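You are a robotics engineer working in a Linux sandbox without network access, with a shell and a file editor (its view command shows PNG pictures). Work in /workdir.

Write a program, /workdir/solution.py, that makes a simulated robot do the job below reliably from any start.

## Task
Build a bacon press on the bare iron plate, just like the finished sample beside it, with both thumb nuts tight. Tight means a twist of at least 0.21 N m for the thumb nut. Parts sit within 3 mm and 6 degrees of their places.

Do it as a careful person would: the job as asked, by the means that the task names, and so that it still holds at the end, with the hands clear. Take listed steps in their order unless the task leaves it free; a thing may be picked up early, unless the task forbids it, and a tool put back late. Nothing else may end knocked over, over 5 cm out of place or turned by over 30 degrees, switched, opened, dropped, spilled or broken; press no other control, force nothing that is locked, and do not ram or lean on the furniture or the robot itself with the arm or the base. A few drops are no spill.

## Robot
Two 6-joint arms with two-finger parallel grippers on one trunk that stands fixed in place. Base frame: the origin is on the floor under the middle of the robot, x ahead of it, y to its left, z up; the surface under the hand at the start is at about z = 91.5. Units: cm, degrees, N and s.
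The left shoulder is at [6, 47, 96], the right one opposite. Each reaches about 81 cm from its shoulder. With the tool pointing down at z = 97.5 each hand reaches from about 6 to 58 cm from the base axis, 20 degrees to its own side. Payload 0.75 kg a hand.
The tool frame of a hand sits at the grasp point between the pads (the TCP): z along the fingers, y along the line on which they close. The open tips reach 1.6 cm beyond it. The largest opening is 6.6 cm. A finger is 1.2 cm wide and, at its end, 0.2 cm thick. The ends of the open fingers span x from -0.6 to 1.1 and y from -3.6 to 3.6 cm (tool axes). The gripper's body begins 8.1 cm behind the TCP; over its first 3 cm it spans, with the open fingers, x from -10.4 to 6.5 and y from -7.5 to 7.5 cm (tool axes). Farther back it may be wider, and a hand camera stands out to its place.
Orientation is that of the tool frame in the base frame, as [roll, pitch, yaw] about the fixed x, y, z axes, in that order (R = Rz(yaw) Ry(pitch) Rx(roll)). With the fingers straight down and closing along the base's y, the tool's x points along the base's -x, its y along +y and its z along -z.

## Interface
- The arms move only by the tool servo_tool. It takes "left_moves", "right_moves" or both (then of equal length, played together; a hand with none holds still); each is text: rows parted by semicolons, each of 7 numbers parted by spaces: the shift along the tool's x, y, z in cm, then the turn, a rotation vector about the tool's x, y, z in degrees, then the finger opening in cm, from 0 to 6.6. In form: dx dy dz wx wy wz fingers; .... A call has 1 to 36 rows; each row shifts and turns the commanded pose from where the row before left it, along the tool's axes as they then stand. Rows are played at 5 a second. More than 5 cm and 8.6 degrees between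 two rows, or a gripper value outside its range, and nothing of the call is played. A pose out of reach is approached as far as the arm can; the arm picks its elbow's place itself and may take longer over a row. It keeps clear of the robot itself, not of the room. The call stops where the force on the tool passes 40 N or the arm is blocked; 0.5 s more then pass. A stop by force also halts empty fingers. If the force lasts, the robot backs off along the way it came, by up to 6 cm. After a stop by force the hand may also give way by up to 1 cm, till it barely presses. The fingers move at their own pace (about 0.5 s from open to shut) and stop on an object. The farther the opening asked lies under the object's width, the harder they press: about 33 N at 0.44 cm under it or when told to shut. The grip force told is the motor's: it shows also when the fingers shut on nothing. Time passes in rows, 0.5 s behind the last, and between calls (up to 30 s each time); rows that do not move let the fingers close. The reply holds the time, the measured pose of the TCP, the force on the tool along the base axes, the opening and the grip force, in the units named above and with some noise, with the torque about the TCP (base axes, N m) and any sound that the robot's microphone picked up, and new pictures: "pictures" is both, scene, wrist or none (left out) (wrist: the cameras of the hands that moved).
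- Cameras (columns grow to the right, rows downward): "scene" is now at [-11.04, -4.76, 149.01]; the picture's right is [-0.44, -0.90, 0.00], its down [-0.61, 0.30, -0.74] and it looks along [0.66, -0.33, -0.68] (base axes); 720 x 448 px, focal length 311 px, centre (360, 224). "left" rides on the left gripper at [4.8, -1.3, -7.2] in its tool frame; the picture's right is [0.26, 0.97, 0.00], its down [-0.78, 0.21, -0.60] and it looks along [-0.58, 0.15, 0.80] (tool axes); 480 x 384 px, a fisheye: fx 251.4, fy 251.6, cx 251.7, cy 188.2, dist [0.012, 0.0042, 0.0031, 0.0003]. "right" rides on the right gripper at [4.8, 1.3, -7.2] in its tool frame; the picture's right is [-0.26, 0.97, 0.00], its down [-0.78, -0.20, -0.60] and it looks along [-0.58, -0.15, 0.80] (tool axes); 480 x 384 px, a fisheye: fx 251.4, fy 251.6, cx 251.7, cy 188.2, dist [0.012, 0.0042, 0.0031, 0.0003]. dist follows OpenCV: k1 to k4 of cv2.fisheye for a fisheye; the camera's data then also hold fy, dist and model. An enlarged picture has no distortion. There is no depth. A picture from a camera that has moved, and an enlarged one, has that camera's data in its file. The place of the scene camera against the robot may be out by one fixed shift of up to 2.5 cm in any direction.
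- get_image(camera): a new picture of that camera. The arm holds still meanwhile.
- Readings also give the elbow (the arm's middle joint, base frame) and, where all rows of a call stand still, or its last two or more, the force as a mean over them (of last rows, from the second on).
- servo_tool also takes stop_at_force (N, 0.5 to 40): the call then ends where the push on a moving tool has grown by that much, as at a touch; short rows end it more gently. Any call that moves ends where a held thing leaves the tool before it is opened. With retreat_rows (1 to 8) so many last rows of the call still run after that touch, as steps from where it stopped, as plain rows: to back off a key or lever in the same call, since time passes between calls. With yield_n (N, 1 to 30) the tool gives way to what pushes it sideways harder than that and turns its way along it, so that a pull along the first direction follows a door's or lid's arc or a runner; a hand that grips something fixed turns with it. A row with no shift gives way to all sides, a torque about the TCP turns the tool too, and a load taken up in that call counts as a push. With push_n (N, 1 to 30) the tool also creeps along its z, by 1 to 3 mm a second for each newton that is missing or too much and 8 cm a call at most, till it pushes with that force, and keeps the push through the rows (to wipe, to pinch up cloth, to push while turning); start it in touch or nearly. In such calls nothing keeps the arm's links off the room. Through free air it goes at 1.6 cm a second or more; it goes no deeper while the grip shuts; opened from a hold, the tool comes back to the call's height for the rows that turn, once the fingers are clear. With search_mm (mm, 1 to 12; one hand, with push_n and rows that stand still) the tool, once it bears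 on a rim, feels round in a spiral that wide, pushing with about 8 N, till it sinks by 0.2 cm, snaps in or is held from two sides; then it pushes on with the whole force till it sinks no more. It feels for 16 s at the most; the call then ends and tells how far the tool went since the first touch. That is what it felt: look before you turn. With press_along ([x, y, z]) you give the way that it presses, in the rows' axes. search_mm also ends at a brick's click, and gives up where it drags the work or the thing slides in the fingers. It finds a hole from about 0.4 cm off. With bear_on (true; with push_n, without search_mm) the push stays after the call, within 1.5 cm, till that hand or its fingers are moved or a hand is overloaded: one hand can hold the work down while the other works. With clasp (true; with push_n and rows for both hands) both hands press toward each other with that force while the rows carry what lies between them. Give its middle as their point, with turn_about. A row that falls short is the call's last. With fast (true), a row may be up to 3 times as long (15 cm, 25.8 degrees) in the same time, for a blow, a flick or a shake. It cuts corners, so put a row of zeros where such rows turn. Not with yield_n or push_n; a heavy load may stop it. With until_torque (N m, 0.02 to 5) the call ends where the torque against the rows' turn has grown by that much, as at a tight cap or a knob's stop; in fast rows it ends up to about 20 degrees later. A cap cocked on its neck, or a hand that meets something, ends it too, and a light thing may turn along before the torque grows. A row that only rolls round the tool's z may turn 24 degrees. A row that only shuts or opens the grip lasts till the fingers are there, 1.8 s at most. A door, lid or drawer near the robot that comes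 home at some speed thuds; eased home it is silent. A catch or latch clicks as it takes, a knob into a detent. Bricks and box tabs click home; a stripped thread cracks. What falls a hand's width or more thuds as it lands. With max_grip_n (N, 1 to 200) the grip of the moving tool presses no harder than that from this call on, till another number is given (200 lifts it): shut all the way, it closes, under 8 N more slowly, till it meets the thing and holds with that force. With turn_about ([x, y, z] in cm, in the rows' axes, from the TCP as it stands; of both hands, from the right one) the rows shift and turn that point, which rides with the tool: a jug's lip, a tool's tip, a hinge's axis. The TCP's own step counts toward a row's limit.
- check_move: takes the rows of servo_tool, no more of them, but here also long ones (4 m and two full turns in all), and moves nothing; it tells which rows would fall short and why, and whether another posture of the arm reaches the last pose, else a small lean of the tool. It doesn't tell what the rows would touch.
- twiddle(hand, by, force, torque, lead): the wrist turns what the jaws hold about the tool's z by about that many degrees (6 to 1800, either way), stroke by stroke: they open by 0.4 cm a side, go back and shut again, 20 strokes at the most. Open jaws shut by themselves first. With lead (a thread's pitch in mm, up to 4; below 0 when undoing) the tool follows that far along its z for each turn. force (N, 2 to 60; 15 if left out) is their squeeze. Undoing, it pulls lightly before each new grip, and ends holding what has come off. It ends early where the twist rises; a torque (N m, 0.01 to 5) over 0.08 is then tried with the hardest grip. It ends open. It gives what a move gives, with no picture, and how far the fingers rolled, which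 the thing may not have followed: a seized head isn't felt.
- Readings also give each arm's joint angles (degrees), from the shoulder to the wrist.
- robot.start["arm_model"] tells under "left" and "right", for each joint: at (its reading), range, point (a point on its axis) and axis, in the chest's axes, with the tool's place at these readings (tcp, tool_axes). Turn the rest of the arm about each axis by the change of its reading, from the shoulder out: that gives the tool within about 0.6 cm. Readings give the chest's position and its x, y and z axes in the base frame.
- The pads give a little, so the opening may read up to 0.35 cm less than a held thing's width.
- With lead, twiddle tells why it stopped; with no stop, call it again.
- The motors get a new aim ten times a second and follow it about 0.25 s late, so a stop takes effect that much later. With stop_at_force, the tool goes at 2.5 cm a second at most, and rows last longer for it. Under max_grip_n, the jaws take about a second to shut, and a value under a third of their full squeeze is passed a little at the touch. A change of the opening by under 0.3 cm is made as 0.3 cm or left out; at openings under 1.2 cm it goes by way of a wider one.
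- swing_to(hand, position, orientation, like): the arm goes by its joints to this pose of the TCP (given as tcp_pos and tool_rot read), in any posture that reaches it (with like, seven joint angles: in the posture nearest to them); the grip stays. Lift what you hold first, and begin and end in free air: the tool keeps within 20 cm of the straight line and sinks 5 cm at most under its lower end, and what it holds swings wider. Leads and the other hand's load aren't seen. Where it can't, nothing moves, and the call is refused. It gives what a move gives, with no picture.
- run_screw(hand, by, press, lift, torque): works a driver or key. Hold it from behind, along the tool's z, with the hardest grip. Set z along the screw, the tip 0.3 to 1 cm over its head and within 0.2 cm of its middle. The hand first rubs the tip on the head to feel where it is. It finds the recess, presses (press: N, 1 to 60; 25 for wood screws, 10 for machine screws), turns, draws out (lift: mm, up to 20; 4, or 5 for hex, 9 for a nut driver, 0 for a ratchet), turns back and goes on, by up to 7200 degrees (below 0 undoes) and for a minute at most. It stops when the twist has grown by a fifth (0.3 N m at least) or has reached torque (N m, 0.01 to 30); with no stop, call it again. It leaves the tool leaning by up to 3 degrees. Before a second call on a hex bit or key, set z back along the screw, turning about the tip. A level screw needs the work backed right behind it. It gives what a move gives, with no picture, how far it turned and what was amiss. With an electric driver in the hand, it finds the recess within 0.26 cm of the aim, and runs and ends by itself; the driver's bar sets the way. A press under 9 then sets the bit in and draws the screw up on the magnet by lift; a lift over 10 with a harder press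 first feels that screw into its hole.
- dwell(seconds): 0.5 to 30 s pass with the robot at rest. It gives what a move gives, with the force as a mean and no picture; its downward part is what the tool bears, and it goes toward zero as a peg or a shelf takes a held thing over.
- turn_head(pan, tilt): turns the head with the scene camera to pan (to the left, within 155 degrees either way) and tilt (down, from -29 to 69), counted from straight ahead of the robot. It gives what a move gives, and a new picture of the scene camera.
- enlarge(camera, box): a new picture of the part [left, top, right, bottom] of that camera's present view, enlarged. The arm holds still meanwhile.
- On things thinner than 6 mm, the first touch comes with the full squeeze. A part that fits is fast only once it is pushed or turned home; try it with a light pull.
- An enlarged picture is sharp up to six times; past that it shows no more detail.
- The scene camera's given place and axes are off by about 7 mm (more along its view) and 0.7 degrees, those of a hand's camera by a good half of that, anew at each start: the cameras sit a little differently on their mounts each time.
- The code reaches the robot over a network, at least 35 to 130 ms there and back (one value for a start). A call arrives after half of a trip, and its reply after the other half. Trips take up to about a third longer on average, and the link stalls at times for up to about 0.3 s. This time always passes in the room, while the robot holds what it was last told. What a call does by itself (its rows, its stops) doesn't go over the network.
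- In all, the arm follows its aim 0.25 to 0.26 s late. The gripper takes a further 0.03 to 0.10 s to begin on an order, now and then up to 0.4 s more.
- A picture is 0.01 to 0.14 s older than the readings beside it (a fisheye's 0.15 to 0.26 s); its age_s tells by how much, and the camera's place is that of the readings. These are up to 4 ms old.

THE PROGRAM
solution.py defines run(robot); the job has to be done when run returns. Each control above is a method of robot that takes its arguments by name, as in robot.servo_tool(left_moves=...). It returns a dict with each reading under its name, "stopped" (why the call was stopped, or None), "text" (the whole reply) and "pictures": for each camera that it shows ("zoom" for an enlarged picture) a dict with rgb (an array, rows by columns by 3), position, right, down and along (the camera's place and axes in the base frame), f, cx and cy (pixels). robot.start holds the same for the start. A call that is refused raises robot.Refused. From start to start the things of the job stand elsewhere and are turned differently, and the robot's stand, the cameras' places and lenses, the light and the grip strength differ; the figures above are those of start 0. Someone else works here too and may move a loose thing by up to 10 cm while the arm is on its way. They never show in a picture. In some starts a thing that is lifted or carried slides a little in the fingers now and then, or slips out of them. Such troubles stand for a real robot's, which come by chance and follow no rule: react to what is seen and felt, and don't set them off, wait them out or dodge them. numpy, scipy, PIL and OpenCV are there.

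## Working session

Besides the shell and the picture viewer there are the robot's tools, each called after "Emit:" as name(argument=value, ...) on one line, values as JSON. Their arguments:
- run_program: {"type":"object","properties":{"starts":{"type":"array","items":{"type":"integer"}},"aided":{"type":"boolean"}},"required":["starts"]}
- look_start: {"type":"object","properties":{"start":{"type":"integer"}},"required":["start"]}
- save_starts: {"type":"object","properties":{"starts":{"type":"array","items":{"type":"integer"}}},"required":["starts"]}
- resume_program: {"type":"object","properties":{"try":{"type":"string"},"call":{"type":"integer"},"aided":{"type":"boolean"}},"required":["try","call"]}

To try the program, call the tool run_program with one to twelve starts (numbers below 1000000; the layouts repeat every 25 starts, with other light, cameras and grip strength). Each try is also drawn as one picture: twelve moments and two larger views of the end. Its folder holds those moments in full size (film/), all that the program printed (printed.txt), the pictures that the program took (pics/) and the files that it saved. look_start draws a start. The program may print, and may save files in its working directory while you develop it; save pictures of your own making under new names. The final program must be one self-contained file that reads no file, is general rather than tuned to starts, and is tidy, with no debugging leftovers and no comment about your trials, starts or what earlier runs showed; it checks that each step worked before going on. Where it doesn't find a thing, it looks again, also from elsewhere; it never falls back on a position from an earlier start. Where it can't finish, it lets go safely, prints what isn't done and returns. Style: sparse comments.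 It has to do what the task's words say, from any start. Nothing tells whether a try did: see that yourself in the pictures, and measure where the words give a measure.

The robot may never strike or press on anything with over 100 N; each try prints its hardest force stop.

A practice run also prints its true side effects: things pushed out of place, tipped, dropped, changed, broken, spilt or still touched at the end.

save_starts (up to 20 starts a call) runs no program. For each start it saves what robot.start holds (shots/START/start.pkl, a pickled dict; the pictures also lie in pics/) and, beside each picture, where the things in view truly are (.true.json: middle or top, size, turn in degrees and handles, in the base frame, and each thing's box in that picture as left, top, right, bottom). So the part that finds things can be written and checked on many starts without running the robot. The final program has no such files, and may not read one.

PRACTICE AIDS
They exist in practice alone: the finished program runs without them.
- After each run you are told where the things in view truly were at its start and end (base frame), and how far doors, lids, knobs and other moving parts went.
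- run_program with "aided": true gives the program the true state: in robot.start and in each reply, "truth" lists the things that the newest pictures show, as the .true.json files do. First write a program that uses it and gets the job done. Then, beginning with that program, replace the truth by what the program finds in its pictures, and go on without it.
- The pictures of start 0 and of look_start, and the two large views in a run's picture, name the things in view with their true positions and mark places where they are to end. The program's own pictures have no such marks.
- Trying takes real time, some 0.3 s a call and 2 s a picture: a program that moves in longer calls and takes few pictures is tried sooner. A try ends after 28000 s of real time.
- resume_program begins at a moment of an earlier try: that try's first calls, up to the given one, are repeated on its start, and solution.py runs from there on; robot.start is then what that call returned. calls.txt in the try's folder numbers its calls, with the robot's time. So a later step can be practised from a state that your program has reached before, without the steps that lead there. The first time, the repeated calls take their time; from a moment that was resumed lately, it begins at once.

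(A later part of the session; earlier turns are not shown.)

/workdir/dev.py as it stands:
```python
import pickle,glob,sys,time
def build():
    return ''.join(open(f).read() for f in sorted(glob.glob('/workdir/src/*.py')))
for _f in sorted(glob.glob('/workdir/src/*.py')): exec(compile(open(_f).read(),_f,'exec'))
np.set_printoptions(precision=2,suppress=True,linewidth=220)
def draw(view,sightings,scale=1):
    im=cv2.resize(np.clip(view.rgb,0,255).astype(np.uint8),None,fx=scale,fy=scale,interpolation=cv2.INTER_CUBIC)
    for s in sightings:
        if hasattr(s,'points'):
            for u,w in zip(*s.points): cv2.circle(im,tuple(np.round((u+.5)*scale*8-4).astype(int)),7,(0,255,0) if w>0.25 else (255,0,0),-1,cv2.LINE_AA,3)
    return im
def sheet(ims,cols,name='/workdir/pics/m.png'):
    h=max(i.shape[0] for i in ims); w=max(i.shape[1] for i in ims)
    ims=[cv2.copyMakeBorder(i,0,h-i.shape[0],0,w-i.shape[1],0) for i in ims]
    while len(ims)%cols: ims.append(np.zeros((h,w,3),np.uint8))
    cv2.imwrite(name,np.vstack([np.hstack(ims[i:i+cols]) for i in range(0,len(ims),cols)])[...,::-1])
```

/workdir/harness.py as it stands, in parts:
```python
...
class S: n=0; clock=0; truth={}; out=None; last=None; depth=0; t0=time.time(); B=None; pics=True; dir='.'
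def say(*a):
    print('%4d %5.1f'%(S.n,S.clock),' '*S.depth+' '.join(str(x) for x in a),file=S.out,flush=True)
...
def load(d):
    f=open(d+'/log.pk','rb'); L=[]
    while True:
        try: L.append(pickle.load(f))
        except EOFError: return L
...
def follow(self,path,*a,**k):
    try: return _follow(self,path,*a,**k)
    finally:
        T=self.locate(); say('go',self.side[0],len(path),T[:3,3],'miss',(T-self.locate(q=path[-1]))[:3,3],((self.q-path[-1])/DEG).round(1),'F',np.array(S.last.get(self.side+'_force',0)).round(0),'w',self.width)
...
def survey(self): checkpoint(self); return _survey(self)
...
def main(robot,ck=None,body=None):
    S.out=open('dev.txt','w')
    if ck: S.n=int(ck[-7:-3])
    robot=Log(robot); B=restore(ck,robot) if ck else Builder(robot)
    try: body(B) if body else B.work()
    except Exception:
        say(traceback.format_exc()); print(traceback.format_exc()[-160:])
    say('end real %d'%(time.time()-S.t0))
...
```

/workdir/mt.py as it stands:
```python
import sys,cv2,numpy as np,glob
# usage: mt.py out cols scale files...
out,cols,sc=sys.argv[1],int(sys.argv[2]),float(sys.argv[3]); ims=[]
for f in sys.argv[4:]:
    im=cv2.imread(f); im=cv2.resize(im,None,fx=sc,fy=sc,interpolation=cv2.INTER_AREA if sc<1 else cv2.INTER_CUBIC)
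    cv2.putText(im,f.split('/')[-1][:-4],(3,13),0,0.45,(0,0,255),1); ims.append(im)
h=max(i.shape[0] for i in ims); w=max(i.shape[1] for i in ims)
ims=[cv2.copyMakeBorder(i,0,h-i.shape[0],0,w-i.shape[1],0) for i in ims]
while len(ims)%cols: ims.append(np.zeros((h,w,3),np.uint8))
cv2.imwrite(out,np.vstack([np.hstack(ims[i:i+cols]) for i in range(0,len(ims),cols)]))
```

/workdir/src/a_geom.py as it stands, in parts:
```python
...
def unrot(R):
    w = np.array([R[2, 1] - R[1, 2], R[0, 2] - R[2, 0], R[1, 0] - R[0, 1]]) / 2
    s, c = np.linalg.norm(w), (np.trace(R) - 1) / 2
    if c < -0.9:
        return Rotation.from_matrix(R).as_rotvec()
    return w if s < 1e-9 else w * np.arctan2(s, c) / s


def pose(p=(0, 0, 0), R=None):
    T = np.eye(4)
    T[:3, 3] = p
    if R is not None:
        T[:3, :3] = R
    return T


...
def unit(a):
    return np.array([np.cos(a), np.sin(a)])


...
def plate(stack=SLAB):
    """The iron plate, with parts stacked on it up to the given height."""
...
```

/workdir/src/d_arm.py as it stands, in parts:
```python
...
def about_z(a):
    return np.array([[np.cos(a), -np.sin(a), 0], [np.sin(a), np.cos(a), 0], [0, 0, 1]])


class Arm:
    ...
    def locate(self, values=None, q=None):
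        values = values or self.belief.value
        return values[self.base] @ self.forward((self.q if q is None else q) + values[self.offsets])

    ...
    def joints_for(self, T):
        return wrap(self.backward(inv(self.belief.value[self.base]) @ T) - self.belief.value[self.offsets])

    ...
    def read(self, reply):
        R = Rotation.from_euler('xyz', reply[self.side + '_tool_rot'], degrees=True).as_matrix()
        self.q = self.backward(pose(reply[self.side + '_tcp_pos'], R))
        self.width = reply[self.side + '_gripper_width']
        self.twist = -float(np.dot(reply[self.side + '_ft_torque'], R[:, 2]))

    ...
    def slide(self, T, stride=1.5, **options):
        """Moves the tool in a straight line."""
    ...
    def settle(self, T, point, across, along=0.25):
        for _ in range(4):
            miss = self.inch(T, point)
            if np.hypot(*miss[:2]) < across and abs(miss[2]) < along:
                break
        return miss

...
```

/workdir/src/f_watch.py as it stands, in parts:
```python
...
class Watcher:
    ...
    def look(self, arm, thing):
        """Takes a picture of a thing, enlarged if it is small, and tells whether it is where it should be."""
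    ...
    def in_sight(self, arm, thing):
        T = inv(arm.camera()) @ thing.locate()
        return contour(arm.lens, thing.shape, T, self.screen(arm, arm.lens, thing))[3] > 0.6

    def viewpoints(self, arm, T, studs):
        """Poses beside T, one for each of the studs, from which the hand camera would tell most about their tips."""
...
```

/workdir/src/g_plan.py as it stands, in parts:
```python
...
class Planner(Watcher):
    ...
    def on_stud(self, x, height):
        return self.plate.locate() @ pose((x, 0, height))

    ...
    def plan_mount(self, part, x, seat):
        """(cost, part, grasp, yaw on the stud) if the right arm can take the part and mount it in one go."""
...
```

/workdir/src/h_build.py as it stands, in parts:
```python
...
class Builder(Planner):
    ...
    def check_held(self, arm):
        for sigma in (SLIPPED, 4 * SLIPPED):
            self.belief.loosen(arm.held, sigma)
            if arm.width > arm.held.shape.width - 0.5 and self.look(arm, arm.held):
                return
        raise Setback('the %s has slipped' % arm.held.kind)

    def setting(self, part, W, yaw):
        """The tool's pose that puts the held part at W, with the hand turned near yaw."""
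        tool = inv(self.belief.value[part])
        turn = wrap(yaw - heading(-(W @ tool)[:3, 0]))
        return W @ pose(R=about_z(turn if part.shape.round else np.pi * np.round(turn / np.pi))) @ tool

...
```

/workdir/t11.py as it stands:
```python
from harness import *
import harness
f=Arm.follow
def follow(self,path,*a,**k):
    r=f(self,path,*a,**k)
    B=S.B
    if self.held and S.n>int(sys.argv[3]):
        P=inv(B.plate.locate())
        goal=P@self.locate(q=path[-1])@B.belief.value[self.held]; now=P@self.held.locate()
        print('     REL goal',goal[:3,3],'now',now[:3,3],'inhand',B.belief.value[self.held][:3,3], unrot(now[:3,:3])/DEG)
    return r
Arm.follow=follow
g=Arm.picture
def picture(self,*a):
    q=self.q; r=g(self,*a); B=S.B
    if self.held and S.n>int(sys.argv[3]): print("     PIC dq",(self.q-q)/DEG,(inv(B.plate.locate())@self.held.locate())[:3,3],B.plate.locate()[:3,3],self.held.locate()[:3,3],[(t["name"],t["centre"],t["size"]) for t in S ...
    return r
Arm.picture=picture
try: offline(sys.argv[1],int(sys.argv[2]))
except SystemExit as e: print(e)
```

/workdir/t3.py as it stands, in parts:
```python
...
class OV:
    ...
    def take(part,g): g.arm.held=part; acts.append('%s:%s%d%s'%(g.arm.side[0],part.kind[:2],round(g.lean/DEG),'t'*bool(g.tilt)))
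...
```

```bash
cd /workdir; cat > x1.py <<'E'
from harness import *
def rel(B,part):
    R=inv(B.plate.locate())@part.locate(); return R[:3,3].round(2),(unrot(R[:3,:3])/DEG).round(1),[(t['centre'],t['yaw'],t['tilt']) for t in S.truth if 'plate' in t['name'] or part.kind in t['name']][:2]
def body(B):
    B.survey(); arm=B.right
    kind,x,seat=STEPS[0]; part=[t for t in B.things if t.kind==kind][0]
    _,part,grasp,yaw=B.plan_mount(part,x,seat); B.take(part,grasp)
    def aim(h,off=(0,0,0)): return B.setting(part,B.on_stud(x,h)@pose((off[0],off[1],0),about_z(off[2]*DEG)),yaw)
    studs=[-STUD_X,STUD_X]; first=True
    for mode in ('circle','search'):
      for off in [(.25,0,0),(0,.27,0),(-.2,-.2,0),(0,-.15,1.5),(.15,.3,-1)]:
        say('=====',mode,off)
        for i,T in enumerate(B.viewpoints(arm,aim(HOVER),studs)):
            (partial(B.travel,arm) if first else arm.slide)(T); first=False
            if not i: B.check_held(arm)
            B.look(arm,B.plate)
            for tip in B.tips.values():
                if B.in_sight(arm,tip): B.look(arm,tip)
        arm.slide(aim(STUD_TOP+.9,off)); arm.settle(aim(STUD_TOP+.4,off),B.belief.value[part][:3,3],0.05)
        arm.slide(aim(STUD_TOP-.45,off),.25,learn=False); say('TOUCH',*rel(B,part))
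        if mode=='circle':
            for r in (.25,.4):
                path=[arm.joints_for(aim(STUD_TOP-.7,np.array(off)+np.r_[r*unit(a),0])) for a in np.linspace(0,2*np.pi,13)]+[arm.joints_for(aim(STUD_TOP-.9,off))]
                arm.follow(path,learn=False,press=True); B.check_held(arm); say('CIRCLE',r,*rel(B,part))
                if part.locate()[2,3]<TABLE+STUD_TOP-.4: break
        else:
            down=arm.locate()[:3,:3].T@-UP
            r=B.robot.servo_tool(right_moves='0 0 0 0 0 0 0',push_n=6,search_mm=4,press_along=[float(v) for v in down]); arm.read(r); arm.order=arm.q
            say('SEARCH',r['text'].split('stops so far')[-1][-420:] if 'stops so far' in r['text'] else r['text'][-420:]); B.check_held(arm); say('AFTER',*rel(B,part))
        arm.slide(aim(HOVER),.7,learn=False)
E
cat > solution.py <<'E'
import sys; sys.path.insert(0,'/workdir')
from x1 import *
def run(robot): main(robot,ck='/workdir/runs/016_start21/ck0083.pk',body=body)
E
grep -n "" runs/016_start21/calls.txt | sed -n '82,86p' | cut -c1-120
```

```text
82:82 110.5 s get_image
83:83 115.3 s servo_tool
84:84 115.3 s enlarge
85:85 115.4 s enlarge
86:86 115.5 s enlarge
```

Emit:
resume_program(try="016_start21", call=83, aided=true)

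```text
start 21: the program ran to its end; ended at 345 s after 172 calls; force stops 0; side effects: bp weight is still touched; picture: runs/017_start21/film.png
truly, at the start (base frame, cm): bacon press plate middle [46.9, -16.9, 96.9], turned -81.0 degrees; press weight middle [46.0, 5.5, 92.1], turned -98.0 degrees; copper heat shield middle [35.8, 4.8, 92.0], turned -98.0 degrees; walnut grip middle [50.3, -35.6, 92.5], turned -118.0 degrees; steel spacer middle [36.4, -19.3, 93.2], turned 161.0 degrees; brass ferrule middle [39.5, -35.4, 92.3], turned -44.0 degrees; steel spacer middle [58.4, -22.7, 93.2], turned -47.0 degrees; brass ferrule middle [37.9, -30.7, 92.3], turned -95.0 degrees; thumb nut middle [35.0, -12.3, 92.2], turned -169.0 degrees; thumb nut middle [35.6, -25.4, 92.2], turned -145.0 degrees
truly, at the end (base frame, cm): bacon press plate middle [48.3, -34.2, 96.9], turned -82.0 degrees; press weight middle [48.4, -33.7, 104.2], turned -81.0 degrees; copper heat shield middle [35.8, 4.8, 92.0], turned -98.0 degrees; walnut grip middle [42.9, -53.6, 92.5], turned -23.0 degrees; steel spacer middle [36.4, -19.3, 93.2], turned 161.0 degrees; brass ferrule middle [39.5, -35.4, 92.3], turned -44.0 degrees; steel spacer middle [58.4, -22.7, 93.2], turned -47.0 degrees; brass ferrule middle [37.9, -30.7, 92.3], turned -95.0 degrees; thumb nut middle [35.0, -12.3, 92.2], turned -169.0 degrees; thumb nut middle [35.6, -25.4, 92.2], turned -145.0 degrees; finished sample press middle [56.5, 2.5, 97.1], turned -90.0 degrees; serving platter middle [78.0, -6.0, 92.9], turned -90.0 degrees
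```

```bash
cd /workdir; grep -E -A6 "SEARCH" runs/017_start21/dev.txt | grep -vE "joint|elbow|chest|head pan|_force:|torque:|width" | cut -c1-330 | head -60; grep -E "=====|TOUCH|CIRCLE|AFTER" runs/017_start21/dev.txt | cut -c1-200
```

```text
 192 244.7 SEARCH bow: [19.4, -44.19, 123.41]
the right tool went since the first touch: [-0.17, -0.7, -2.02]
stopped in row 1 (right hand): it sank and bears again, or is held from two sides; the commanded pose is now the measured one
--
 206 268.9 SEARCH _mean force: [13.89, 1.96, -1.26]
--
 222 295.0 SEARCH 03]
the right tool went since the first touch: [-0.08, -1.1, -0.03]
--
the right tool went since the first touch: [-0.31, -0.42, -2.0]
stopped in row 1 (right hand): it sank and bears again, or is held from two sides; the commanded pose is now the measured one
--
the right tool went since the first touch: [0.03, -0.81, -2.02]
stopped in row 1 (right hand): it sank and bears again, or is held from two sides; the commanded pose is now the measured one
  96 128.1 ===== circle (0.25, 0, 0)
 110 142.9 TOUCH [ 0.33 -0.08 10.79] [-0.5 -0.1  0.1] [([48.4, -33.9, 96.9], -82.0, 0), ([48.4, -33.6, 103.0], -81.0, 1)]
 112 146.5 CIRCLE 0.25 [ 0.46 -0.15 10.85] [-1.2  0.5 -0. ] [([48.4, -33.9, 96.9], -82.0, 0), ([48.6, -33.6, 103.0], -81.0, 1)]
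 114 150.3 CIRCLE 0.4 [ 0.4  -0.3  10.86] [-1.4  0.6 -0.3] [([48.4, -33.9, 96.9], -82.0, 0), ([48.7, -33.6, 103.0], -82.0, 2)]
 115 151.9 ===== circle (0, 0.27, 0)
 128 164.0 TOUCH [-0.06  0.27 10.83] [-0.7  0.1 -0.2] [([48.4, -33.9, 96.9], -82.0, 0), ([48.2, -33.9, 103.0], -82.0, 1)]
 130 167.6 CIRCLE 0.25 [ 0.18  0.18 10.01] [-0.4 -0.5 -0.2] [([48.4, -33.9, 96.9], -82.0, 0), ([48.3, -33.9, 102.1], -82.0, 1)]
 131 169.3 ===== circle (-0.2, -0.2, 0)
 142 179.4 TOUCH [-0.21 -0.3  10.87] [-0.5  0.1  0.2] [([48.4, -33.9, 96.9], -82.0, 0), ([48.7, -34.0, 103.0], -81.0, 1)]
 144 182.9 CIRCLE 0.25 [-0.03 -0.26 10.9 ] [-1.5  0.4 -0.2] [([48.4, -33.9, 96.9], -82.0, 0), ([48.7, -34.0, 103.0], -82.0, 2)]
 146 186.7 CIRCLE 0.4 [ 0.   -0.25  9.58] [ 0.8  0.7 -0.2] [([48.7, -33.9, 96.9], -82.0, 0), ([48.7, -34.0, 101.7], -82.0, 1)]
 147 188.5 ===== circle (0, -0.15, 1.5)
 157 198.0 TOUCH [-0.04 -0.13 10.72] [-0.3  0.1  1.8] [([48.7, -33.9, 96.9], -82.0, 0), ([48.7, -33.8, 103.0], -80.0, 1)]
 159 201.6 CIRCLE 0.25 [ 0.15 -0.04  9.75] [0.9 0.9 1.1] [([48.7, -33.9, 96.9], -82.0, 0), ([48.7, -33.8, 101.9], -80.0, 1)]
 160 203.3 ===== circle (0.15, 0.3, -1)
 173 215.4 TOUCH [ 0.07  0.28 10.8 ] [-0.3 -0.1 -0.9] [([48.7, -33.9, 96.9], -82.0, 0), ([48.3, -33.7, 103.0], -82.0, 1)]
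 175 218.9 CIRCLE 0.25 [ 0.24  0.26 10.77] [-0.9 -0.1 -0.9] [([48.7, -33.9, 96.9], -82.0, 0), ([48.3, -33.7, 102.9], -83.0, 2)]
 177 222.8 CIRCLE 0.4 [ 0.13  0.21 10.24] [-0.9  6.1 -1.3] [([48.7, -33.9, 96.9], -82.0, 0), ([48.4, -33.8, 102.4], -83.0, 7)]
 178 224.3 ===== search (0.25, 0, 0)
 191 236.2 TOUCH [ 0.29 -0.08 10.8 ] [-0.2 -0.2 -0. ] [([48.6, -33.9, 96.9], -81.0, 0), ([48.6, -33.4, 103.0], -82.0, 1)]
 193 244.7 AFTER [-0.15  0.17  8.82] [-3.1 -0.4  0.4] [([48.5, -34.0, 96.9], -81.0, 0), ([48.5, -34.1, 101.0], -81.0, 3)]
 194 246.7 ===== search (0, 0.27, 0)
 205 256.2 TOUCH [-0.22  0.16 10.47] [-0.5  0.6  0.3] [([48.5, -34.0, 96.9], -81.0, 0), ([48.4, -34.0, 102.5], -81.0, 3)]
 207 268.9 AFTER [0.01 0.43 3.87] [-3.5  2.   0.2] [([48.2, -34.0, 96.9], -81.0, 0), ([48.1, -34.0, 95.8], -81.0, 4)]
 208 272.3 ===== search (-0.2, -0.2, 0)
 221 283.7 TOUCH [-0.27 -0.11 10.98] [-0.8 -0.1  0.1] [([48.1, -34.0, 96.9], -81.0, 0), ([48.4, -33.9, 103.0], -81.0, 1)]
 223 295.0 AFTER [-1.16  0.13 11.05] [-3.   0.1 -0.3] [([48.1, -34.0, 96.9], -81.0, 0), ([48.4, -35.0, 103.0], -82.0, 3)]
 224 296.6 ===== search (0, -0.15, 1.5)
 237 308.4 TOUCH [-0.06 -0.16 10.88] [-0.7 -0.1  1.3] [([48.1, -34.0, 96.9], -81.0, 0), ([48.4, -33.7, 103.0], -80.0, 1)]
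 239 317.3 AFTER [-0.24  0.17  8.97] [-3.1  0.1  1. ] [([48.1, -34.0, 96.9], -81.0, 0), ([48.1, -34.1, 101.0], -80.0, 3)]
 240 319.3 ===== search (0.15, 0.3, -1)
 252 330.5 TOUCH [ 0.13  0.17 10.84] [-0.6  0.1 -1.1] [([48.4, -33.9, 96.9], -81.0, 0), ([48.2, -33.6, 103.0], -83.0, 2)]
 254 342.7 AFTER [-0.5   0.25  8.84] [-1.2 -0.6 -0.3] [([48.3, -34.2, 96.9], -82.0, 0), ([48.2, -34.4, 101.0], -82.0, 3)]
```

```bash
cd /workdir; awk '($1>=163 && $1<=172) || ($1>=305 && $1<=347)' runs/016_start16/dev.txt | cut -c1-200; awk '($1>=16 && $1<=25)' runs/016_start3/dev.txt | cut -c1-200
```

```text
 163 230.8 survey 0.6s real 476 plate[ 44.4 -30.6] sample[62.8 22.8] weight[44.1 -8. ] spacer[41.3  7.9] spacer[ 48.1 -59.9] shield[38.3 28.1] ferrule[ 54.3 -57.9] ferrule[41.2 15.5] grip[ 44.2 -51.9]
 163 230.8   offsets [-0.37  0.71 -1.14 -0.45  1.05  0.94] [ 0.19  0.97 -0.93  1.27  0.79  2.85] scene [ 0.43  2.39 -1.59] plate true [ 43.8 -30.3  96.9] err [ 0.63 -0.26  0.05] yaw -0.9 tilt 0/0.0
 163 230.8 plan_mount weight[44.1 -8. ] -> (2.80,weight[44.1 -8. ],(0.71,right,-1.57,0.00,0.00),1.03) 0.0s
 163 230.8 take weight[44.1 -8. ] (0.71,right,-1.57,0.00,0.00)
 164 237.2  go r 20 [44.12 -8.31 96.72] miss [ 0.01  0.08 -0.03] [ 0.1 -0.2  0.4 -0.2 -0.6 -0. ] F [-10. -11.  -2.] w 6.57
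 165 237.2  see weight OK 0.74 0.81 sd [0.36 0.45 0.28] d [-0.05 -0.07 -0.14] [ 0.1 -0.3  0.3] true [43.7 -8.  92.1] err [ 0.37 -0.   -0.  ] yaw -0.0 tilt 0/0.0
 166 238.6  go r 2 [44.14 -8.53 94.04] miss [ 0.06 -0.18 -0.21] [-0.2  0.   0.4 -0.  -0.1 -0. ] F [2. 3. 5.] w 6.57
 167 238.6  see weight OK 0.76 0.76 sd [0.09 0.07 0.13] d [ 0.01  0.01 -0.02] [ 0.1  0.  -0. ] true [43.7 -8.  92.1] err [ 0.36 -0.02 -0.  ] yaw -0.0 tilt 0/0.0
 168 240.0  go r 2 [44.14 -8.51 93.77] miss [ 0.07 -0.15  0.42] [-0.1 -0.  -0.8 -0.1  1.   0.2] F [-2. -2.  6.] w 6.54
 169 241.2  go r 2 [44.17 -8.51 93.73] miss [ 0.11 -0.15  0.38] [-0.2 -0.4 -0.1  0.   0.2  0.2] F [ 8.  7. 15.] w 6.51
 170 242.3  go r 2 [44.2  -8.47 93.74] miss [ 0.14 -0.1   0.39] [-0.2 -0.2 -0.4 -0.1  0.4 -0.2] F [ 9.  5. 17.] w 6.6
 171 243.5  go r 2 [44.19 -8.47 93.75] miss [ 0.14 -0.1   0.4 ] [-0.2 -0.4  0.   0.  -0.  -0.2] F [ 9.  5. 19.] w 6.6
 171 243.5 PRINT Setback: the fingers do not get down to the weight.
 171 243.5 recover
 172 246.3  go r 10 [ 39.87 -11.97 106.65] miss [-0.45  0.4  -0.05] [ 0.7  0.   0.  -0.   0.1  0.6] F [ 0. -0. -7.] w 6.57
 305 401.0   go r 1 [ 47.13 -26.25 105.63] miss [ 0.02 -0.08 -0.04] [-0.1 -0.   0.1  0.  -0.1 -0.2] F [17.  8.  4.] w 1.8
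 306 401.9   go r 1 [ 47.14 -26.17 105.75] miss [0.03 0.   0.08] [ 0.  -0.1  0.  -0.1 -0.2 -0.1] F [ 2.  0. -6.] w 1.8
 307 403.5   go r 4 [ 47.04 -26.16 105.18] miss [-0.07 -0.    0.21] [-0.  -0.3  0.1  0.1 -0.  -0.1] F [17.  7.  6.] w 1.8
 308 405.1   go r 4 [ 47.02 -26.12 104.39] miss [-0.08  0.04  0.07] [ 0.1 -0.1 -0.  -0.1  0.1  0.3] F [2. 1. 5.] w 1.8
 309 405.1   see spacer OK 0.80 0.68 sd [0.11 0.09 0.36] d [ 0.    0.   -0.02] [0.  0.2 0. ] true [ 46.3 -26.2 103.1] err [ 0.25 -0.25  0.1 ] tilt 0/0.2
 310 408.8  go r 13 [ 47.   -26.12  97.08] miss [-0.1   0.05  0.19] [-0.  -0.2 -0.1  0.4  0.3 -0.4] F [2. 2. 5.] w 1.8
 310 408.8  let_go right T[4.75 0.   2.4 ] [0.08 0.08 0.1  0.02 0.02 0.02] plate[ 44.1 -30.5]
 311 410.6   grip 3.5 w 3.48 0.2 moved [-0.02  0.02 -0.01]
 312 411.7  go r 2 [ 46.88 -26.25 100.31] miss [-0.1  -0.16  0.25] [-0.  -0.5  0.3 -0.2 -0.   0.5] F [ 1. -0. -7.] w 3.48
 313 411.7  see spacer FAIL 0.39 1.00 sd [0.17 0.17 0.37] d [0. 0. 0.] [0. 0. 0.] true [ 46.2 -26.2  95.6] err [ 0.38 -0.23 -0.  ] tilt 0/0.0
 314 413.6  go r 4 [ 46.83 -26.25 105.12] miss [-0.08  0.02 -0.18] [ 0.  -0.2  0.6  0.1 -0.5  0.1] F [-10.  -6.  -6.] w 3.48
 314 413.6  PRINT seated spacer False 0.0
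 315 416.8 go r 12 [ 29.99 -47.   119.2 ] miss [ 0.   -0.01  0.18] [ 0.   0.3 -0.6 -0.1  0.6 -0.4] F [10.  1.  8.] w 3.48
 319 416.8 survey 0.5s real 815 plate[ 44.3 -30.6] sample[62.8 22.8] shield[38.2 28.1] ferrule[ 54.1 -58. ] ferrule[41.2 15.5] grip[ 44.  -51.9] nut[47.1 15.2] nut[36.3 -2.2]
 319 416.8   offsets [-0.17  0.48 -0.77 -0.32  1.01  1.44] [ 0.12  0.98 -0.95  1.28  0.78  2.86] scene [ 0.25  2.55 -1.66] plate true [ 43.8 -30.3  96.9] err [ 0.51 -0.29  0.05] yaw -1.0 tilt 0/0.0
 319 416.8 plan_mount shield[38.2 28.1] -> None 0.0s
 319 416.8 plan_relay shield[38.2 28.1] -> (14.09,(2.95,left,-1.64,0.52,0.00),T[44.  -4.  91.5],-1.57) 1.3s
 319 416.8 take shield[38.2 28.1] (2.95,left,-1.64,0.52,0.00)
 320 424.8  go l 22 [38.17 29.61 96.52] miss [-0.2  -0.36  0.22] [-0.4 -0.5  0.3 -0.6 -0.3  0.4] F [0. 1. 6.] w 5.16
 321 424.8  see shield OK 0.80 0.81 sd [0.37 0.52 0.25] d [-0.09  0.06 -0.02] [0.1 0.1 0.1] true [37.9 27.9 92. ] err [ 0.3   0.13 -0.  ] yaw -0.2 tilt 0/0.0
 322 426.2  go l 2 [38.19 28.55 94.43] miss [-0.07 -0.22  0.12] [-0.3 -0.2  0.2 -0.4 -0.3  0.6] F [1. 1. 5.] w 5.16
 323 426.2  see shield OK 0.76 0.79 sd [0.11 0.07 0.1 ] d [-0.03 -0.    0.  ] [-0.  0.  0.] true [37.9 27.9 92. ] err [ 0.3   0.12 -0.  ] yaw -0.2 tilt 0/0.0
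 324 427.8  go l 3 [38.11 28.36 93.88] miss [-0.11  0.05  0.34] [ 0.1 -0.6  0.1  0.   0.3 -0.2] F [-2.  7. 15.] w 5.22
 325 428.8  go l 1 [38.14 28.36 93.88] miss [-0.08  0.05  0.34] [ 0.1 -0.6  0.   0.   0.3 -0.2] F [-14.  11.  13.] w 5.28
 326 429.9  go l 1 [38.2  28.36 93.86] miss [0.01 0.04 0.31] [ 0.3 -0.  -0.5 -0.1  1.1 -0.2] F [-2. 13. 27.] w 5.34
 327 430.9  go l 1 [38.21 28.38 93.86] miss [0.02 0.06 0.31] [ 0.3 -0.1 -0.4 -0.   0.9 -0.5] F [-2. 11. 29.] w 5.34
 328 431.7  STOPPED stopped in row 1 (left hand): the force on the tool passed its limit at 41 N (the readings are from after the stop); the commanded pose is now the measured one
 328 431.7  grip 0.0 w 4.53 0.0 moved [-0.21 -0.1   0.05]
 328 431.7 PRINT Setback: the fingers missed the shield.
 328 431.7 recover
 329 432.5  grip 6.130000000000001 w 6.15 0.1 moved [0.04 0.04 0.  ]
 330 435.0  go l 9 [ 38.32  28.75 106.45] miss [ 0.28  0.43 -0.25] [ 0.2 -0.   0.1  1.2 -0.6 -0.7] F [ 2. -1. -7.] w 6.12
 331 439.4 go l 18 [ 30.29  47.28 118.87] miss [ 0.3   0.27 -0.15] [ 0.2  0.2  0.1  0.5 -0.7 -0.2] F [ 3. -0. -5.] w 6.12
 335 439.4 survey 0.5s real 844 plate[ 44.3 -30.6] sample[62.8 22.7] shield[38.1 28. ] ferrule[ 54.1 -58. ] ferrule[41.1 15.5] grip[ 44.  -51.9] nut[47.1 15.2] nut[36.3 -2.2]
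 335 439.4   offsets [-0.17  0.49 -0.77 -0.32  1.01  1.44] [ 0.12  0.97 -0.97  1.44  0.72  2.83] scene [ 0.25  2.56 -1.67] plate true [ 43.8 -30.3  96.9] err [ 0.5  -0.29  0.05] yaw -1.0 tilt 0/0.0
 335 439.4 plan_mount shield[38.1 28. ] -> None 0.0s
 335 439.4 plan_relay shield[38.1 28. ] -> (14.08,(2.95,left,-1.65,0.52,0.00),T[44.  -4.  91.5],-1.57) 1.3s
 335 439.4 take shield[38.1 28. ] (2.95,left,-1.65,0.52,0.00)
 336 447.3  go l 22 [38.13 29.64 95.88] miss [-0.09 -0.22 -0.42] [-0.7  0.2  0.4  0.3 -1.   0.3] F [ 1. -0.  6.] w 5.22
 337 447.3  see shield OK 0.78 0.86 sd [0.35 0.41 0.18] d [-0.    0.02 -0.01] [0.  0.  0.1] true [37.7 27.8 92. ] err [ 0.36  0.16 -0.  ] yaw -0.5 tilt 0/0.0
 338 448.7  go l 2 [38.17 28.66 93.95] miss [ 0.05 -0.04 -0.37] [-0.2  0.4  0.3  0.1 -0.8  0.4] F [0. 1. 5.] w 5.22
 339 448.7  see shield OK 0.76 0.84 sd [0.1  0.07 0.09] d [-0.03 -0.01  0.01] [-0.  0.  0.] true [37.7 27.8 92. ] err [ 0.36  0.15 -0.  ] yaw -0.4 tilt 0/0.0
 340 450.1  go l 2 [38.25 28.66 93.91] miss [0.19 0.41 0.36] [ 0.7 -0.3 -0.5  0.5  0.9 -0.7] F [ 3. 12. 19.] w 5.34
 341 451.2  go l 2 [38.26 28.32 93.91] miss [0.18 0.07 0.37] [ 0.2 -0.4 -0.3  0.1  0.1  0.1] F [-10.   9.   8.] w 5.25
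 342 452.4  go l 2 [38.31 28.33 93.91] miss [0.24 0.09 0.36] [ 0.3 -0.4 -0.2 -0.3 -0.1 -0.2] F [ 3. 13. 26.] w 5.31
 343 453.6  go l 2 [38.25 28.26 93.92] miss [0.17 0.02 0.38] [ 0.1 -0.5 -0.1 -0.  -0.1  0.1] F [-10.  10.   9.] w 5.25
 344 455.1  grip 0.0 w 3.57 33.0 moved [-0.18 -0.31 -0.02]
 345 456.6  go l 4 [37.89 27.95 96.72] miss [-0.19 -0.   -0.17] [-0.3 -0.1  0.3  0.5 -0.2 -0.1] F [ 2. -0. -9.] w 3.57
 346 456.6  see shield OK 0.72 0.65 sd [0.17 0.15 0.35] d [0.1  0.1  0.11] [-2.4  0.2  0.3] true [37.6 27.6 94.8] err [0.31 0.3  0.11] yaw 0.3 tilt 0/2.5
 346 456.6 put_down left T[44.  -4.  91.5] -1.57
 347 461.1  go l 17 [42.76 -3.93 94.57] miss [-0.55 -0.58 -1.43] [-0.9  1.4 -0.1  0.7 -0.5 -0.6] F [ 0. -2.  4.] w 3.54
  16  26.5 go r 14 [ 30.12 -47.1  118.85] miss [ 0.13 -0.1  -0.15] [-0.8  0.3  0.1  0.8 -0.  -0.9] F [10.  2.  7.] w 3.0
  20  26.5 survey 0.7s real 62 plate[50.6 -4.5] sample[57.3 13. ] weight[44.7 10. ] spacer[ 37.  -13.8] spacer[ 61.5 -20.1] shield[33.7 15.9] ferrule[ 46.3 -34.4] ferrule[ 33.1 -18.2] grip[ 48.4 -21.3
  20  26.5   offsets [-1.87 -0.08 -0.34  5.19  0.22  2.63] [0. 0. 0. 0. 0. 0.] scene [-0.62  1.69  0.58] plate true [50.  -4.9 96.9] err [0.57 0.38 0.05] yaw -0.1 tilt 0/0.0
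  20  26.5 fetch_plate
  20  26.5  plan_relay ferrule[ 46.3 -34.4] -> (0.61,(0.00,right,0.30,0.00,-0.00),T[ 46.  -42.   91.5],0.12) 0.1s
  20  26.5  take ferrule[ 46.3 -34.4] (0.00,right,0.30,0.00,-0.00)
  21  32.2   go r 13 [ 46.37 -34.1   97.41] miss [-0.22  0.15  0.11] [ 0.3 -0.5  0.5  0.1 -0.2  0.1] F [ 2. -0.  5.] w 3.7
  22  32.2   see ferrule FAIL 0.00 1.00 sd [0.44 0.36 0.2 ] d [0. 0. 0.] [0. 0. 0.] true [ 55.  -30.1  92.3] err [-8.74 -4.25 -0.  ] tilt 0/0.0
  23  32.2   see ferrule FAIL 0.00 1.00 sd [0.93 0.91 0.45] d [0. 0. 0.] [0. 0. 0.] true [ 55.  -30.1  92.3] err [-8.74 -4.25 -0.  ] tilt 0/0.0
  23  32.2 PRINT Setback: the ferrule is not where it was.
  23  32.2 recover
  24  35.0  go r 7 [ 46.28 -33.98 106.62] miss [-0.05  0.15 -0.08] [ 0.1 -0.   0.2  0.2 -0.2 -0.1] F [-13.  -5.  -7.] w 3.7
  25  37.8 go r 10 [ 30.14 -47.18 118.86] miss [ 0.15 -0.18 -0.14] [-0.8  0.2  0.1  0.5 -0.2 -0.7] F [10.  1.  7.] w 3.7
```

```bash
cd /workdir; for s in 1 3 7 9 12 15 16 17 21; do echo "$s: $(grep -h ' fingers 0' runs/016_start$s/dev.txt | cut -c12- | tr '\n' ' ')"; done; for s in 7 9 12 16 17 21; do echo == $s; grep -B1 "grip 0.0" runs/016_start$s/dev.txt | grep " go " | sed -E 's/.*go (.) [0-9]+ \[[^]]* ([0-9.]+) *\] miss \[[^]]* (-?[0-9.]+) *\] .* F \[[^]]* (-?[0-9.]+) *\] w (.*)/\1 z\2 m\3 F\4 w\5;/' | tr '\n' ' '; echo; done; python3 mt.py pics/m.png 3 1.0 runs/016_start16/s0167_weight.jpg runs/016_start16/s0183_weight.jpg runs/016_start16/s0190_weight.jpg runs/016_start16/s0323_shield.jpg runs/016_start16/s0339_shield.jpg runs/016_start16/s0346_shield.jpg
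```

```text
1:  fingers 0.87 [-0.25 -0.3   0.13] [ 0.1  -0.08  0.07] 
3:  fingers 0.88 [-0.06  0.04  0.26] [ 0.   -0.09  0.07] 
7:  fingers 0.89 [-0.9  -0.08  0.64] [ 0.    0.05 -0.01]  fingers 0.80 [ 0.64  0.31 -0.1 ] [ 0.03  0.08 -0.02] 
9:  fingers 0.85 [ 0.31 -0.31 -0.02] [ 0.09 -0.17  0.03]  fingers 0.79 [ 0.12 -0.02  0.23] [0.1  0.06 0.03] 
12:  fingers 0.87 [-0.32 -0.07  0.63] [-0.02 -0.13  0.05]  fingers 0.75 [-0.39 -0.26  0.07] [ 0.09  0.06 -0.04] 
15:  fingers 0.77 [ 0.23  0.27 -0.6 ] [-0.02 -0.06 -0.04]  fingers 0.78 [0.26 0.3  0.35] [ 0.01  0.22 -0.07] 
16:  fingers 0.82 [-0.25 -0.26  0.73] [ 0.06  0.19 -0.16]  fingers 0.73 [-0.11  0.27  0.27] [-0.01 -0.09  0.05] 
17:  fingers 0.87 [-0.72  0.05  0.4 ] [ 0.05 -0.1   0.03]  fingers 0.85 [ 0.35 -0.38 -0.45] [ 0.05 -0.   -0.07] 
21:  fingers 0.86 [ 0.04 -0.24  0.11] [ 0.08 -0.09  0.03] 
== 7
r z93.58 m0.08 F6. w3.7; r z94.33 m0.03 F-0. w3.41; r z93.4 m-0.16 F-4. w4.44; r z93.61 m0.01 F-0. w4.4; r z95.7 m-0.04 F-2. w4.05; r z95.61 m0.11 F5. w3.96; l z93.6 m0.01 F7. w6.6; r z93.37 m0.02 F2. w6.58; r z93.32 m-0.03 F-3. w6.58; r z94.41 m0.11 F5. w3.48; r z94.28 m-0.02 F4. w3.5; l z93.57 m0.04 F-3. w5.19; r z93.46 m0.16 F3. w5.24; r z93.55 m0.05 F-3. w3.65; r z93.69 m0.01 F5. w3.7; r z93.5 m-0.05 F5. w4.38; r z93.68 m0.08 F-3. w4.4; r z103.71 m0.09 F-5. w4.4; l z93.91 m0.13 F6. w4.36; r z93.43 m-0.17 F-2. w4.38; r z103.34 m-0.19 F1. w4.4; 
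== 9
r z93.41 m-0.09 F4. w3.71; r z93.66 m0.16 F6. w3.71; r z94.31 m0. F5. w3.67; r z93.47 m-0.08 F6. w4.45; r z95.62 m-0.06 F-2. w3.98; r z95.44 m-0.06 F5. w3.94; l z93.56 m0.04 F4. w6.6; r z93.47 m0.12 F2. w6.56; r z94.24 m-0.06 F5. w3.47; r z94.47 m-0.06 F3. w3.54; r z94.18 m-0.12 F-3. w3.54; l z93.52 m-0.02 F1. w5.17; r z93.33 m0.03 F3. w5.24; r z93.64 m0.15 F-1. w3.74; r z93.55 m0.04 F5. w3.71; r z93.38 m-0.17 F5. w4.39; r z93.64 m0.04 F6. w4.39; r z93.62 m0.02 F5. w4.39; r z103.32 m0.03 F6. w4.39; r z93.79 m0.01 F5. w4.39; r z93.51 m-0.09 F5. w4.45; r z103.42 m0.03 F5. w4.39; 
== 12
r z94.2 m-0.1 F2. w3.5; r z94.31 m0.01 F6. w3.56; r z93.41 m-0.15 F5. w4.43; r z93.56 m0.06 F5. w3.69; r z95.66 m-0.08 F-3. w4.0; r z95.66 m-0.02 F5. w3.97; l z93.52 m-0.01 F0. w6.6; r z93.61 m0.02 F-3. w6.57; r z93.29 m-0.06 F4. w6.57; 
== 16
r z93.72 m0.16 F18. w4.41; r z93.83 m0.09 F7. w3.66; r z94.41 m-0.13 F-2. w3.45; r z95.43 m-0.23 F-2. w3.96; r z95.76 m0.02 F-2. w4.02; r z95.7 m0.2 F5. w4.05; l z93.65 m0.13 F8. w6.6; r z93.69 m0.34 F18. w6.6; r z94.33 m0.03 F4. w3.48; r z94.39 m-0.15 F-2. w3.48; r z94.4 m0.11 F-0. w3.48; l z93.92 m0.38 F9. w5.25; r z93.67 m0.37 F17. w5.25; r z93.56 m0.06 F5. w3.66; l z93.75 m0.03 F-1. w3.75; r z93.59 m0.09 F12. w3.66; r z93.63 m0.08 F9. w4.35; 
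== 17
r z93.38 m-0.13 F5. w3.69; r z93.63 m0.13 F6. w3.75; r z94.19 m-0.11 F7. w3.42; r z93.81 m-0.04 F14. w4.44; r z95.61 m-0.12 F-2. w4.02; r z95.65 m0.15 F5. w3.99; l z93.68 m0.09 F6. w6.6; r z93.24 m-0.11 F5. w6.6; r z93.25 m-0.1 F15. w6.6; r z94.34 m0.04 F-6. w3.51; l z94.47 m-0.07 F-0. w3.48; r z94.46 m0.16 F5. w3.51; l z93.61 m0.07 F5. w5.25; r z93.45 m0.16 F-4. w5.19; r z93.41 m-0.1 F-2. w3.66; r z93.48 m-0.02 F5. w3.72; r z93.47 m-0.08 F6. w4.44; l z93.79 m0.01 F5. w4.38; r z93.62 m0.02 F6. w4.41; r z93.68 m-0.1 F-6. w4.41; r z93.42 m-0.18 F5. w4.35; r z103.24 m-0.04 F-4. w4.41; 
== 21
r z93.6 m0.05 F6. w4.39; r z95.61 m0.11 F5. w4.0; r z93.56 m-0.03 F3. w6.58; r z93.34 m-0.01 F-3. w6.58; r z94.22 m-0.09 F-2. w3.5; r z94.78 m0.3 F-2. w3.45; r z93.63 m0.16 F4. w5.2; r z93.38 m-0.13 F6. w3.68; r z93.49 m-0.01 F6. w3.68; r z93.56 m0.01 F5. w4.37; r z93.71 m0.1 F5. w4.39; r z93.49 m-0.11 F4. w4.39; r z103.43 m0.06 F-4. w4.39; r z103.28 m-0.07 F6. w4.39; 
```

View /workdir/pics/m.png

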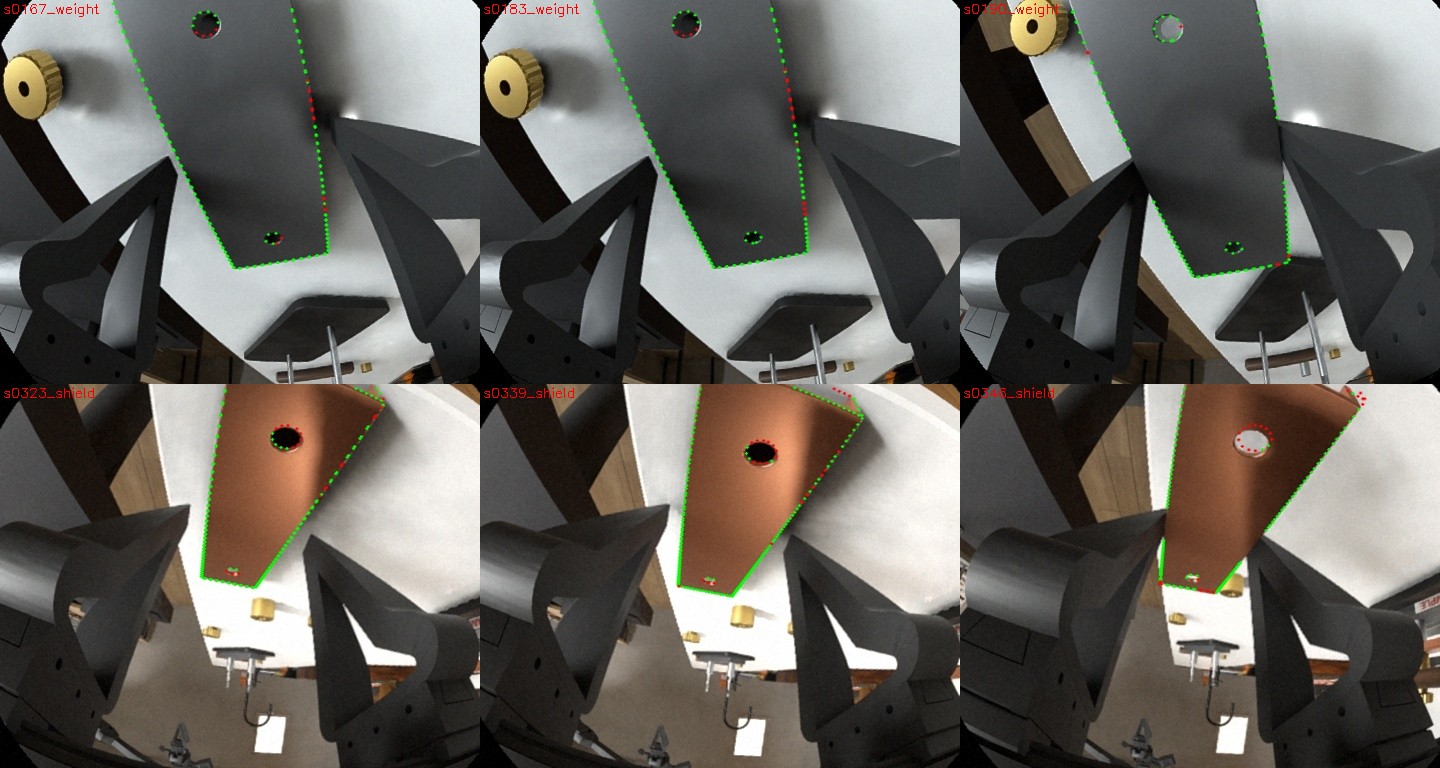

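```bash
cd /workdir; python3 - <<'E'
from harness import *
for s in (7,9,12,16,17,21):
    f=open('runs/016_start%d/log.pk'%s,'rb'); r=pickle.load(f)[3]
    print(s,[(c,round(p['f'],1),p.get('fy'),p['cx'],p['cy'],p.get('dist')) for c,p in r['pictures'].items() if c!='scene'])
    print('   ',[(t['name'][-6:],t['size']) for t in r['truth']][:7], r['right_gripper_width'], r['arm_model']['right']['tcp'])
E
python3 t11.py runs/016_start16 173 186 2>&1 | grep -E "REL|see" | head -12 | cut -c1-200
```

```text
7 [('right', 251.4, 251.6, 251.7, 188.2, array([0.01, 0.  , 0.  , 0.  ])), ('left', 251.4, 251.6, 251.7, 188.2, array([0.01, 0.  , 0.  , 0.  ]))]
    [(' plate', [17.0, 9.5, 10.9]), ('weight', [13.5, 5.2, 1.2]), ('shield', [13.5, 3.6, 1.0]), ('t grip', [13.5, 2.8, 2.0]), ('spacer', [1.9, 1.9, 3.4]), ('errule', [2.2, 2.0, 1.6]), ('spacer', [1.9, 1.9, 3.4])] 6.6 [26.07, -12.77, 21.46]
9 [('right', 251.4, 251.6, 251.7, 188.2, array([0.01, 0.  , 0.  , 0.  ])), ('left', 251.4, 251.6, 251.7, 188.2, array([0.01, 0.  , 0.  , 0.  ]))]
    [(' plate', [17.0, 9.5, 10.9]), ('weight', [13.5, 5.2, 1.2]), ('shield', [13.5, 3.6, 1.0]), ('t grip', [13.5, 2.8, 2.0]), ('spacer', [1.9, 1.9, 3.4]), ('errule', [2.2, 2.0, 1.6]), ('spacer', [1.9, 1.9, 3.4])] 6.6 [29.86, -19.07, 21.51]
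12 [('right', 251.4, 251.6, 251.7, 188.2, array([0.01, 0.  , 0.  , 0.  ])), ('left', 251.4, 251.6, 251.7, 188.2, array([0.01, 0.  , 0.  , 0.  ]))]
    [(' plate', [17.0, 9.5, 10.9]), ('weight', [13.5, 5.2, 1.2]), ('shield', [13.5, 3.6, 1.0]), ('t grip', [13.5, 2.8, 2.0]), ('spacer', [1.9, 1.9, 3.4]), ('errule', [2.2, 2.0, 1.6]), ('spacer', [1.9, 1.9, 3.4])] 6.6 [30.63, -17.81, 21.42]
16 [('right', 251.4, 251.6, 251.7, 188.2, array([0.01, 0.  , 0.  , 0.  ])), ('left', 251.4, 251.6, 251.7, 188.2, array([0.01, 0.  , 0.  , 0.  ]))]
    [(' plate', [17.0, 9.5, 10.9]), ('weight', [13.5, 5.2, 1.2]), ('shield', [13.5, 3.6, 1.0]), ('t grip', [13.5, 2.8, 2.0]), ('spacer', [1.9, 1.9, 3.4]), ('errule', [2.2, 2.0, 1.6]), ('spacer', [1.9, 1.9, 3.4])] 6.6 [30.06, -47.0, 19.85]
17 [('right', 251.4, 251.6, 251.7, 188.2, array([0.01, 0.  , 0.  , 0.  ])), ('left', 251.4, 251.6, 251.7, 188.2, array([0.01, 0.  , 0.  , 0.  ]))]
    [(' plate', [17.0, 9.5, 10.9]), ('weight', [13.5, 5.2, 1.2]), ('shield', [13.5, 3.6, 1.0]), ('t grip', [13.5, 2.8, 2.0]), ('spacer', [1.9, 1.9, 3.4]), ('errule', [2.2, 2.0, 1.6]), ('spacer', [1.9, 1.9, 3.4])] 6.6 [30.06, -46.98, 19.8]
21 [('right', 251.4, 251.6, 251.7, 188.2, array([0.01, 0.  , 0.  , 0.  ])), ('left', 251.4, 251.6, 251.7, 188.2, array([0.01, 0.  , 0.  , 0.  ]))]
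    [(' plate', [17.0, 9.5, 10.9]), ('weight', [13.5, 5.2, 1.2]), ('shield', [13.5, 3.6, 1.0]), ('t grip', [13.5, 2.8, 2.0]), ('spacer', [1.9, 1.9, 3.4]), ('errule', [2.2, 2.0, 1.6]), ('spacer', [1.9, 1.9, 3.4])] 6.6 [30.86, -28.29, 21.53]
 179 256.2  see weight OK 0.74 0.86 sd [0.34 0.43 0.25] d [-0.06 -0.03  0.01] [ 0.1 -0.1  0.3] true [43.5 -8.1 92.1] err [ 0.45  0.04 -0.  ] yaw 0.5 tilt 0/0.0
 181 257.4  see weight OK 0.74 0.80 sd [0.08 0.07 0.12] d [ 0.04  0.02 -0.01] [ 0. -0.  0.] true [43.5 -8.1 92.1] err [ 0.44  0.01 -0.  ] yaw 0.5 tilt 0/0.0
 183 258.8  see weight OK 0.75 0.76 sd [0.07 0.06 0.1 ] d [0.   0.   0.05] [ 0.1  0.1 -0. ] true [43.5 -8.1 92.1] err [ 0.43  0.   -0.  ] yaw 0.5 tilt 0/0.0
     REL goal [16.76 12.64  3.  ] now [16.8  12.39  3.01] inhand [0.35 0.   2.16] [  -0.15   -0.47 -149.64]
 190 266.4  see weight OK 0.85 0.65 sd [0.15 0.15 0.35] d [ 0.14 -0.04  0.04] [ 0.2  1.  -0.6] true [42.  -9.8 95. ] err [0.42 0.01 0.15] yaw -0.1 tilt 0/0.9
     REL goal [-3.06  5.97 12.2 ] now [-3.07  6.02 12.44] inhand [ 0.23 -0.03  2.12] [-0.19 -0.2  -0.12]
 192 273.8   see weight OK 0.80 0.67 sd [0.09 0.09 0.31] d [ 0.02 -0.   -0.37] [-0.3  0.3  0.4] true [ 37.3 -30.  104. ] err [ 0.52 -0.17  0.18] yaw -0.5 tilt 1/0.4
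 193 273.8   see plate OK 0.80 0.33 sd [0.57 0.54 0.61] d [0.14 0.05 0.13] [-0.1 -0.3  0. ] true [ 43.8 -30.3  96.9] err [ 0.58 -0.24  0.05] yaw -0.9 tilt 0/0.0
 194 273.8   see tip OK 0.61 1.00 sd [0.13 0.14 0.2 ] d [ 0.01 -0.01  0.01] [0. 0. 0.] 
 195 273.8   see tip OK 0.71 1.00 sd [0.07 0.12 0.19] d [-0.   -0.    0.01] [ 0. -0. -0.] 
     REL goal [-2.95 -6.07 11.84] now [-2.95 -6.14 11.63] inhand [ 0.22 -0.03  2.48] [0.28 0.15 0.27]
 197 277.2   see plate OK 0.76 0.31 sd [0.17 0.13 0.17] d [-0.09  0.02 -0.04] [0. 0. 0.] true [ 43.8 -30.3  96.9] err [ 0.52 -0.26  0.05] yaw -1.0 tilt 0/0.0
```

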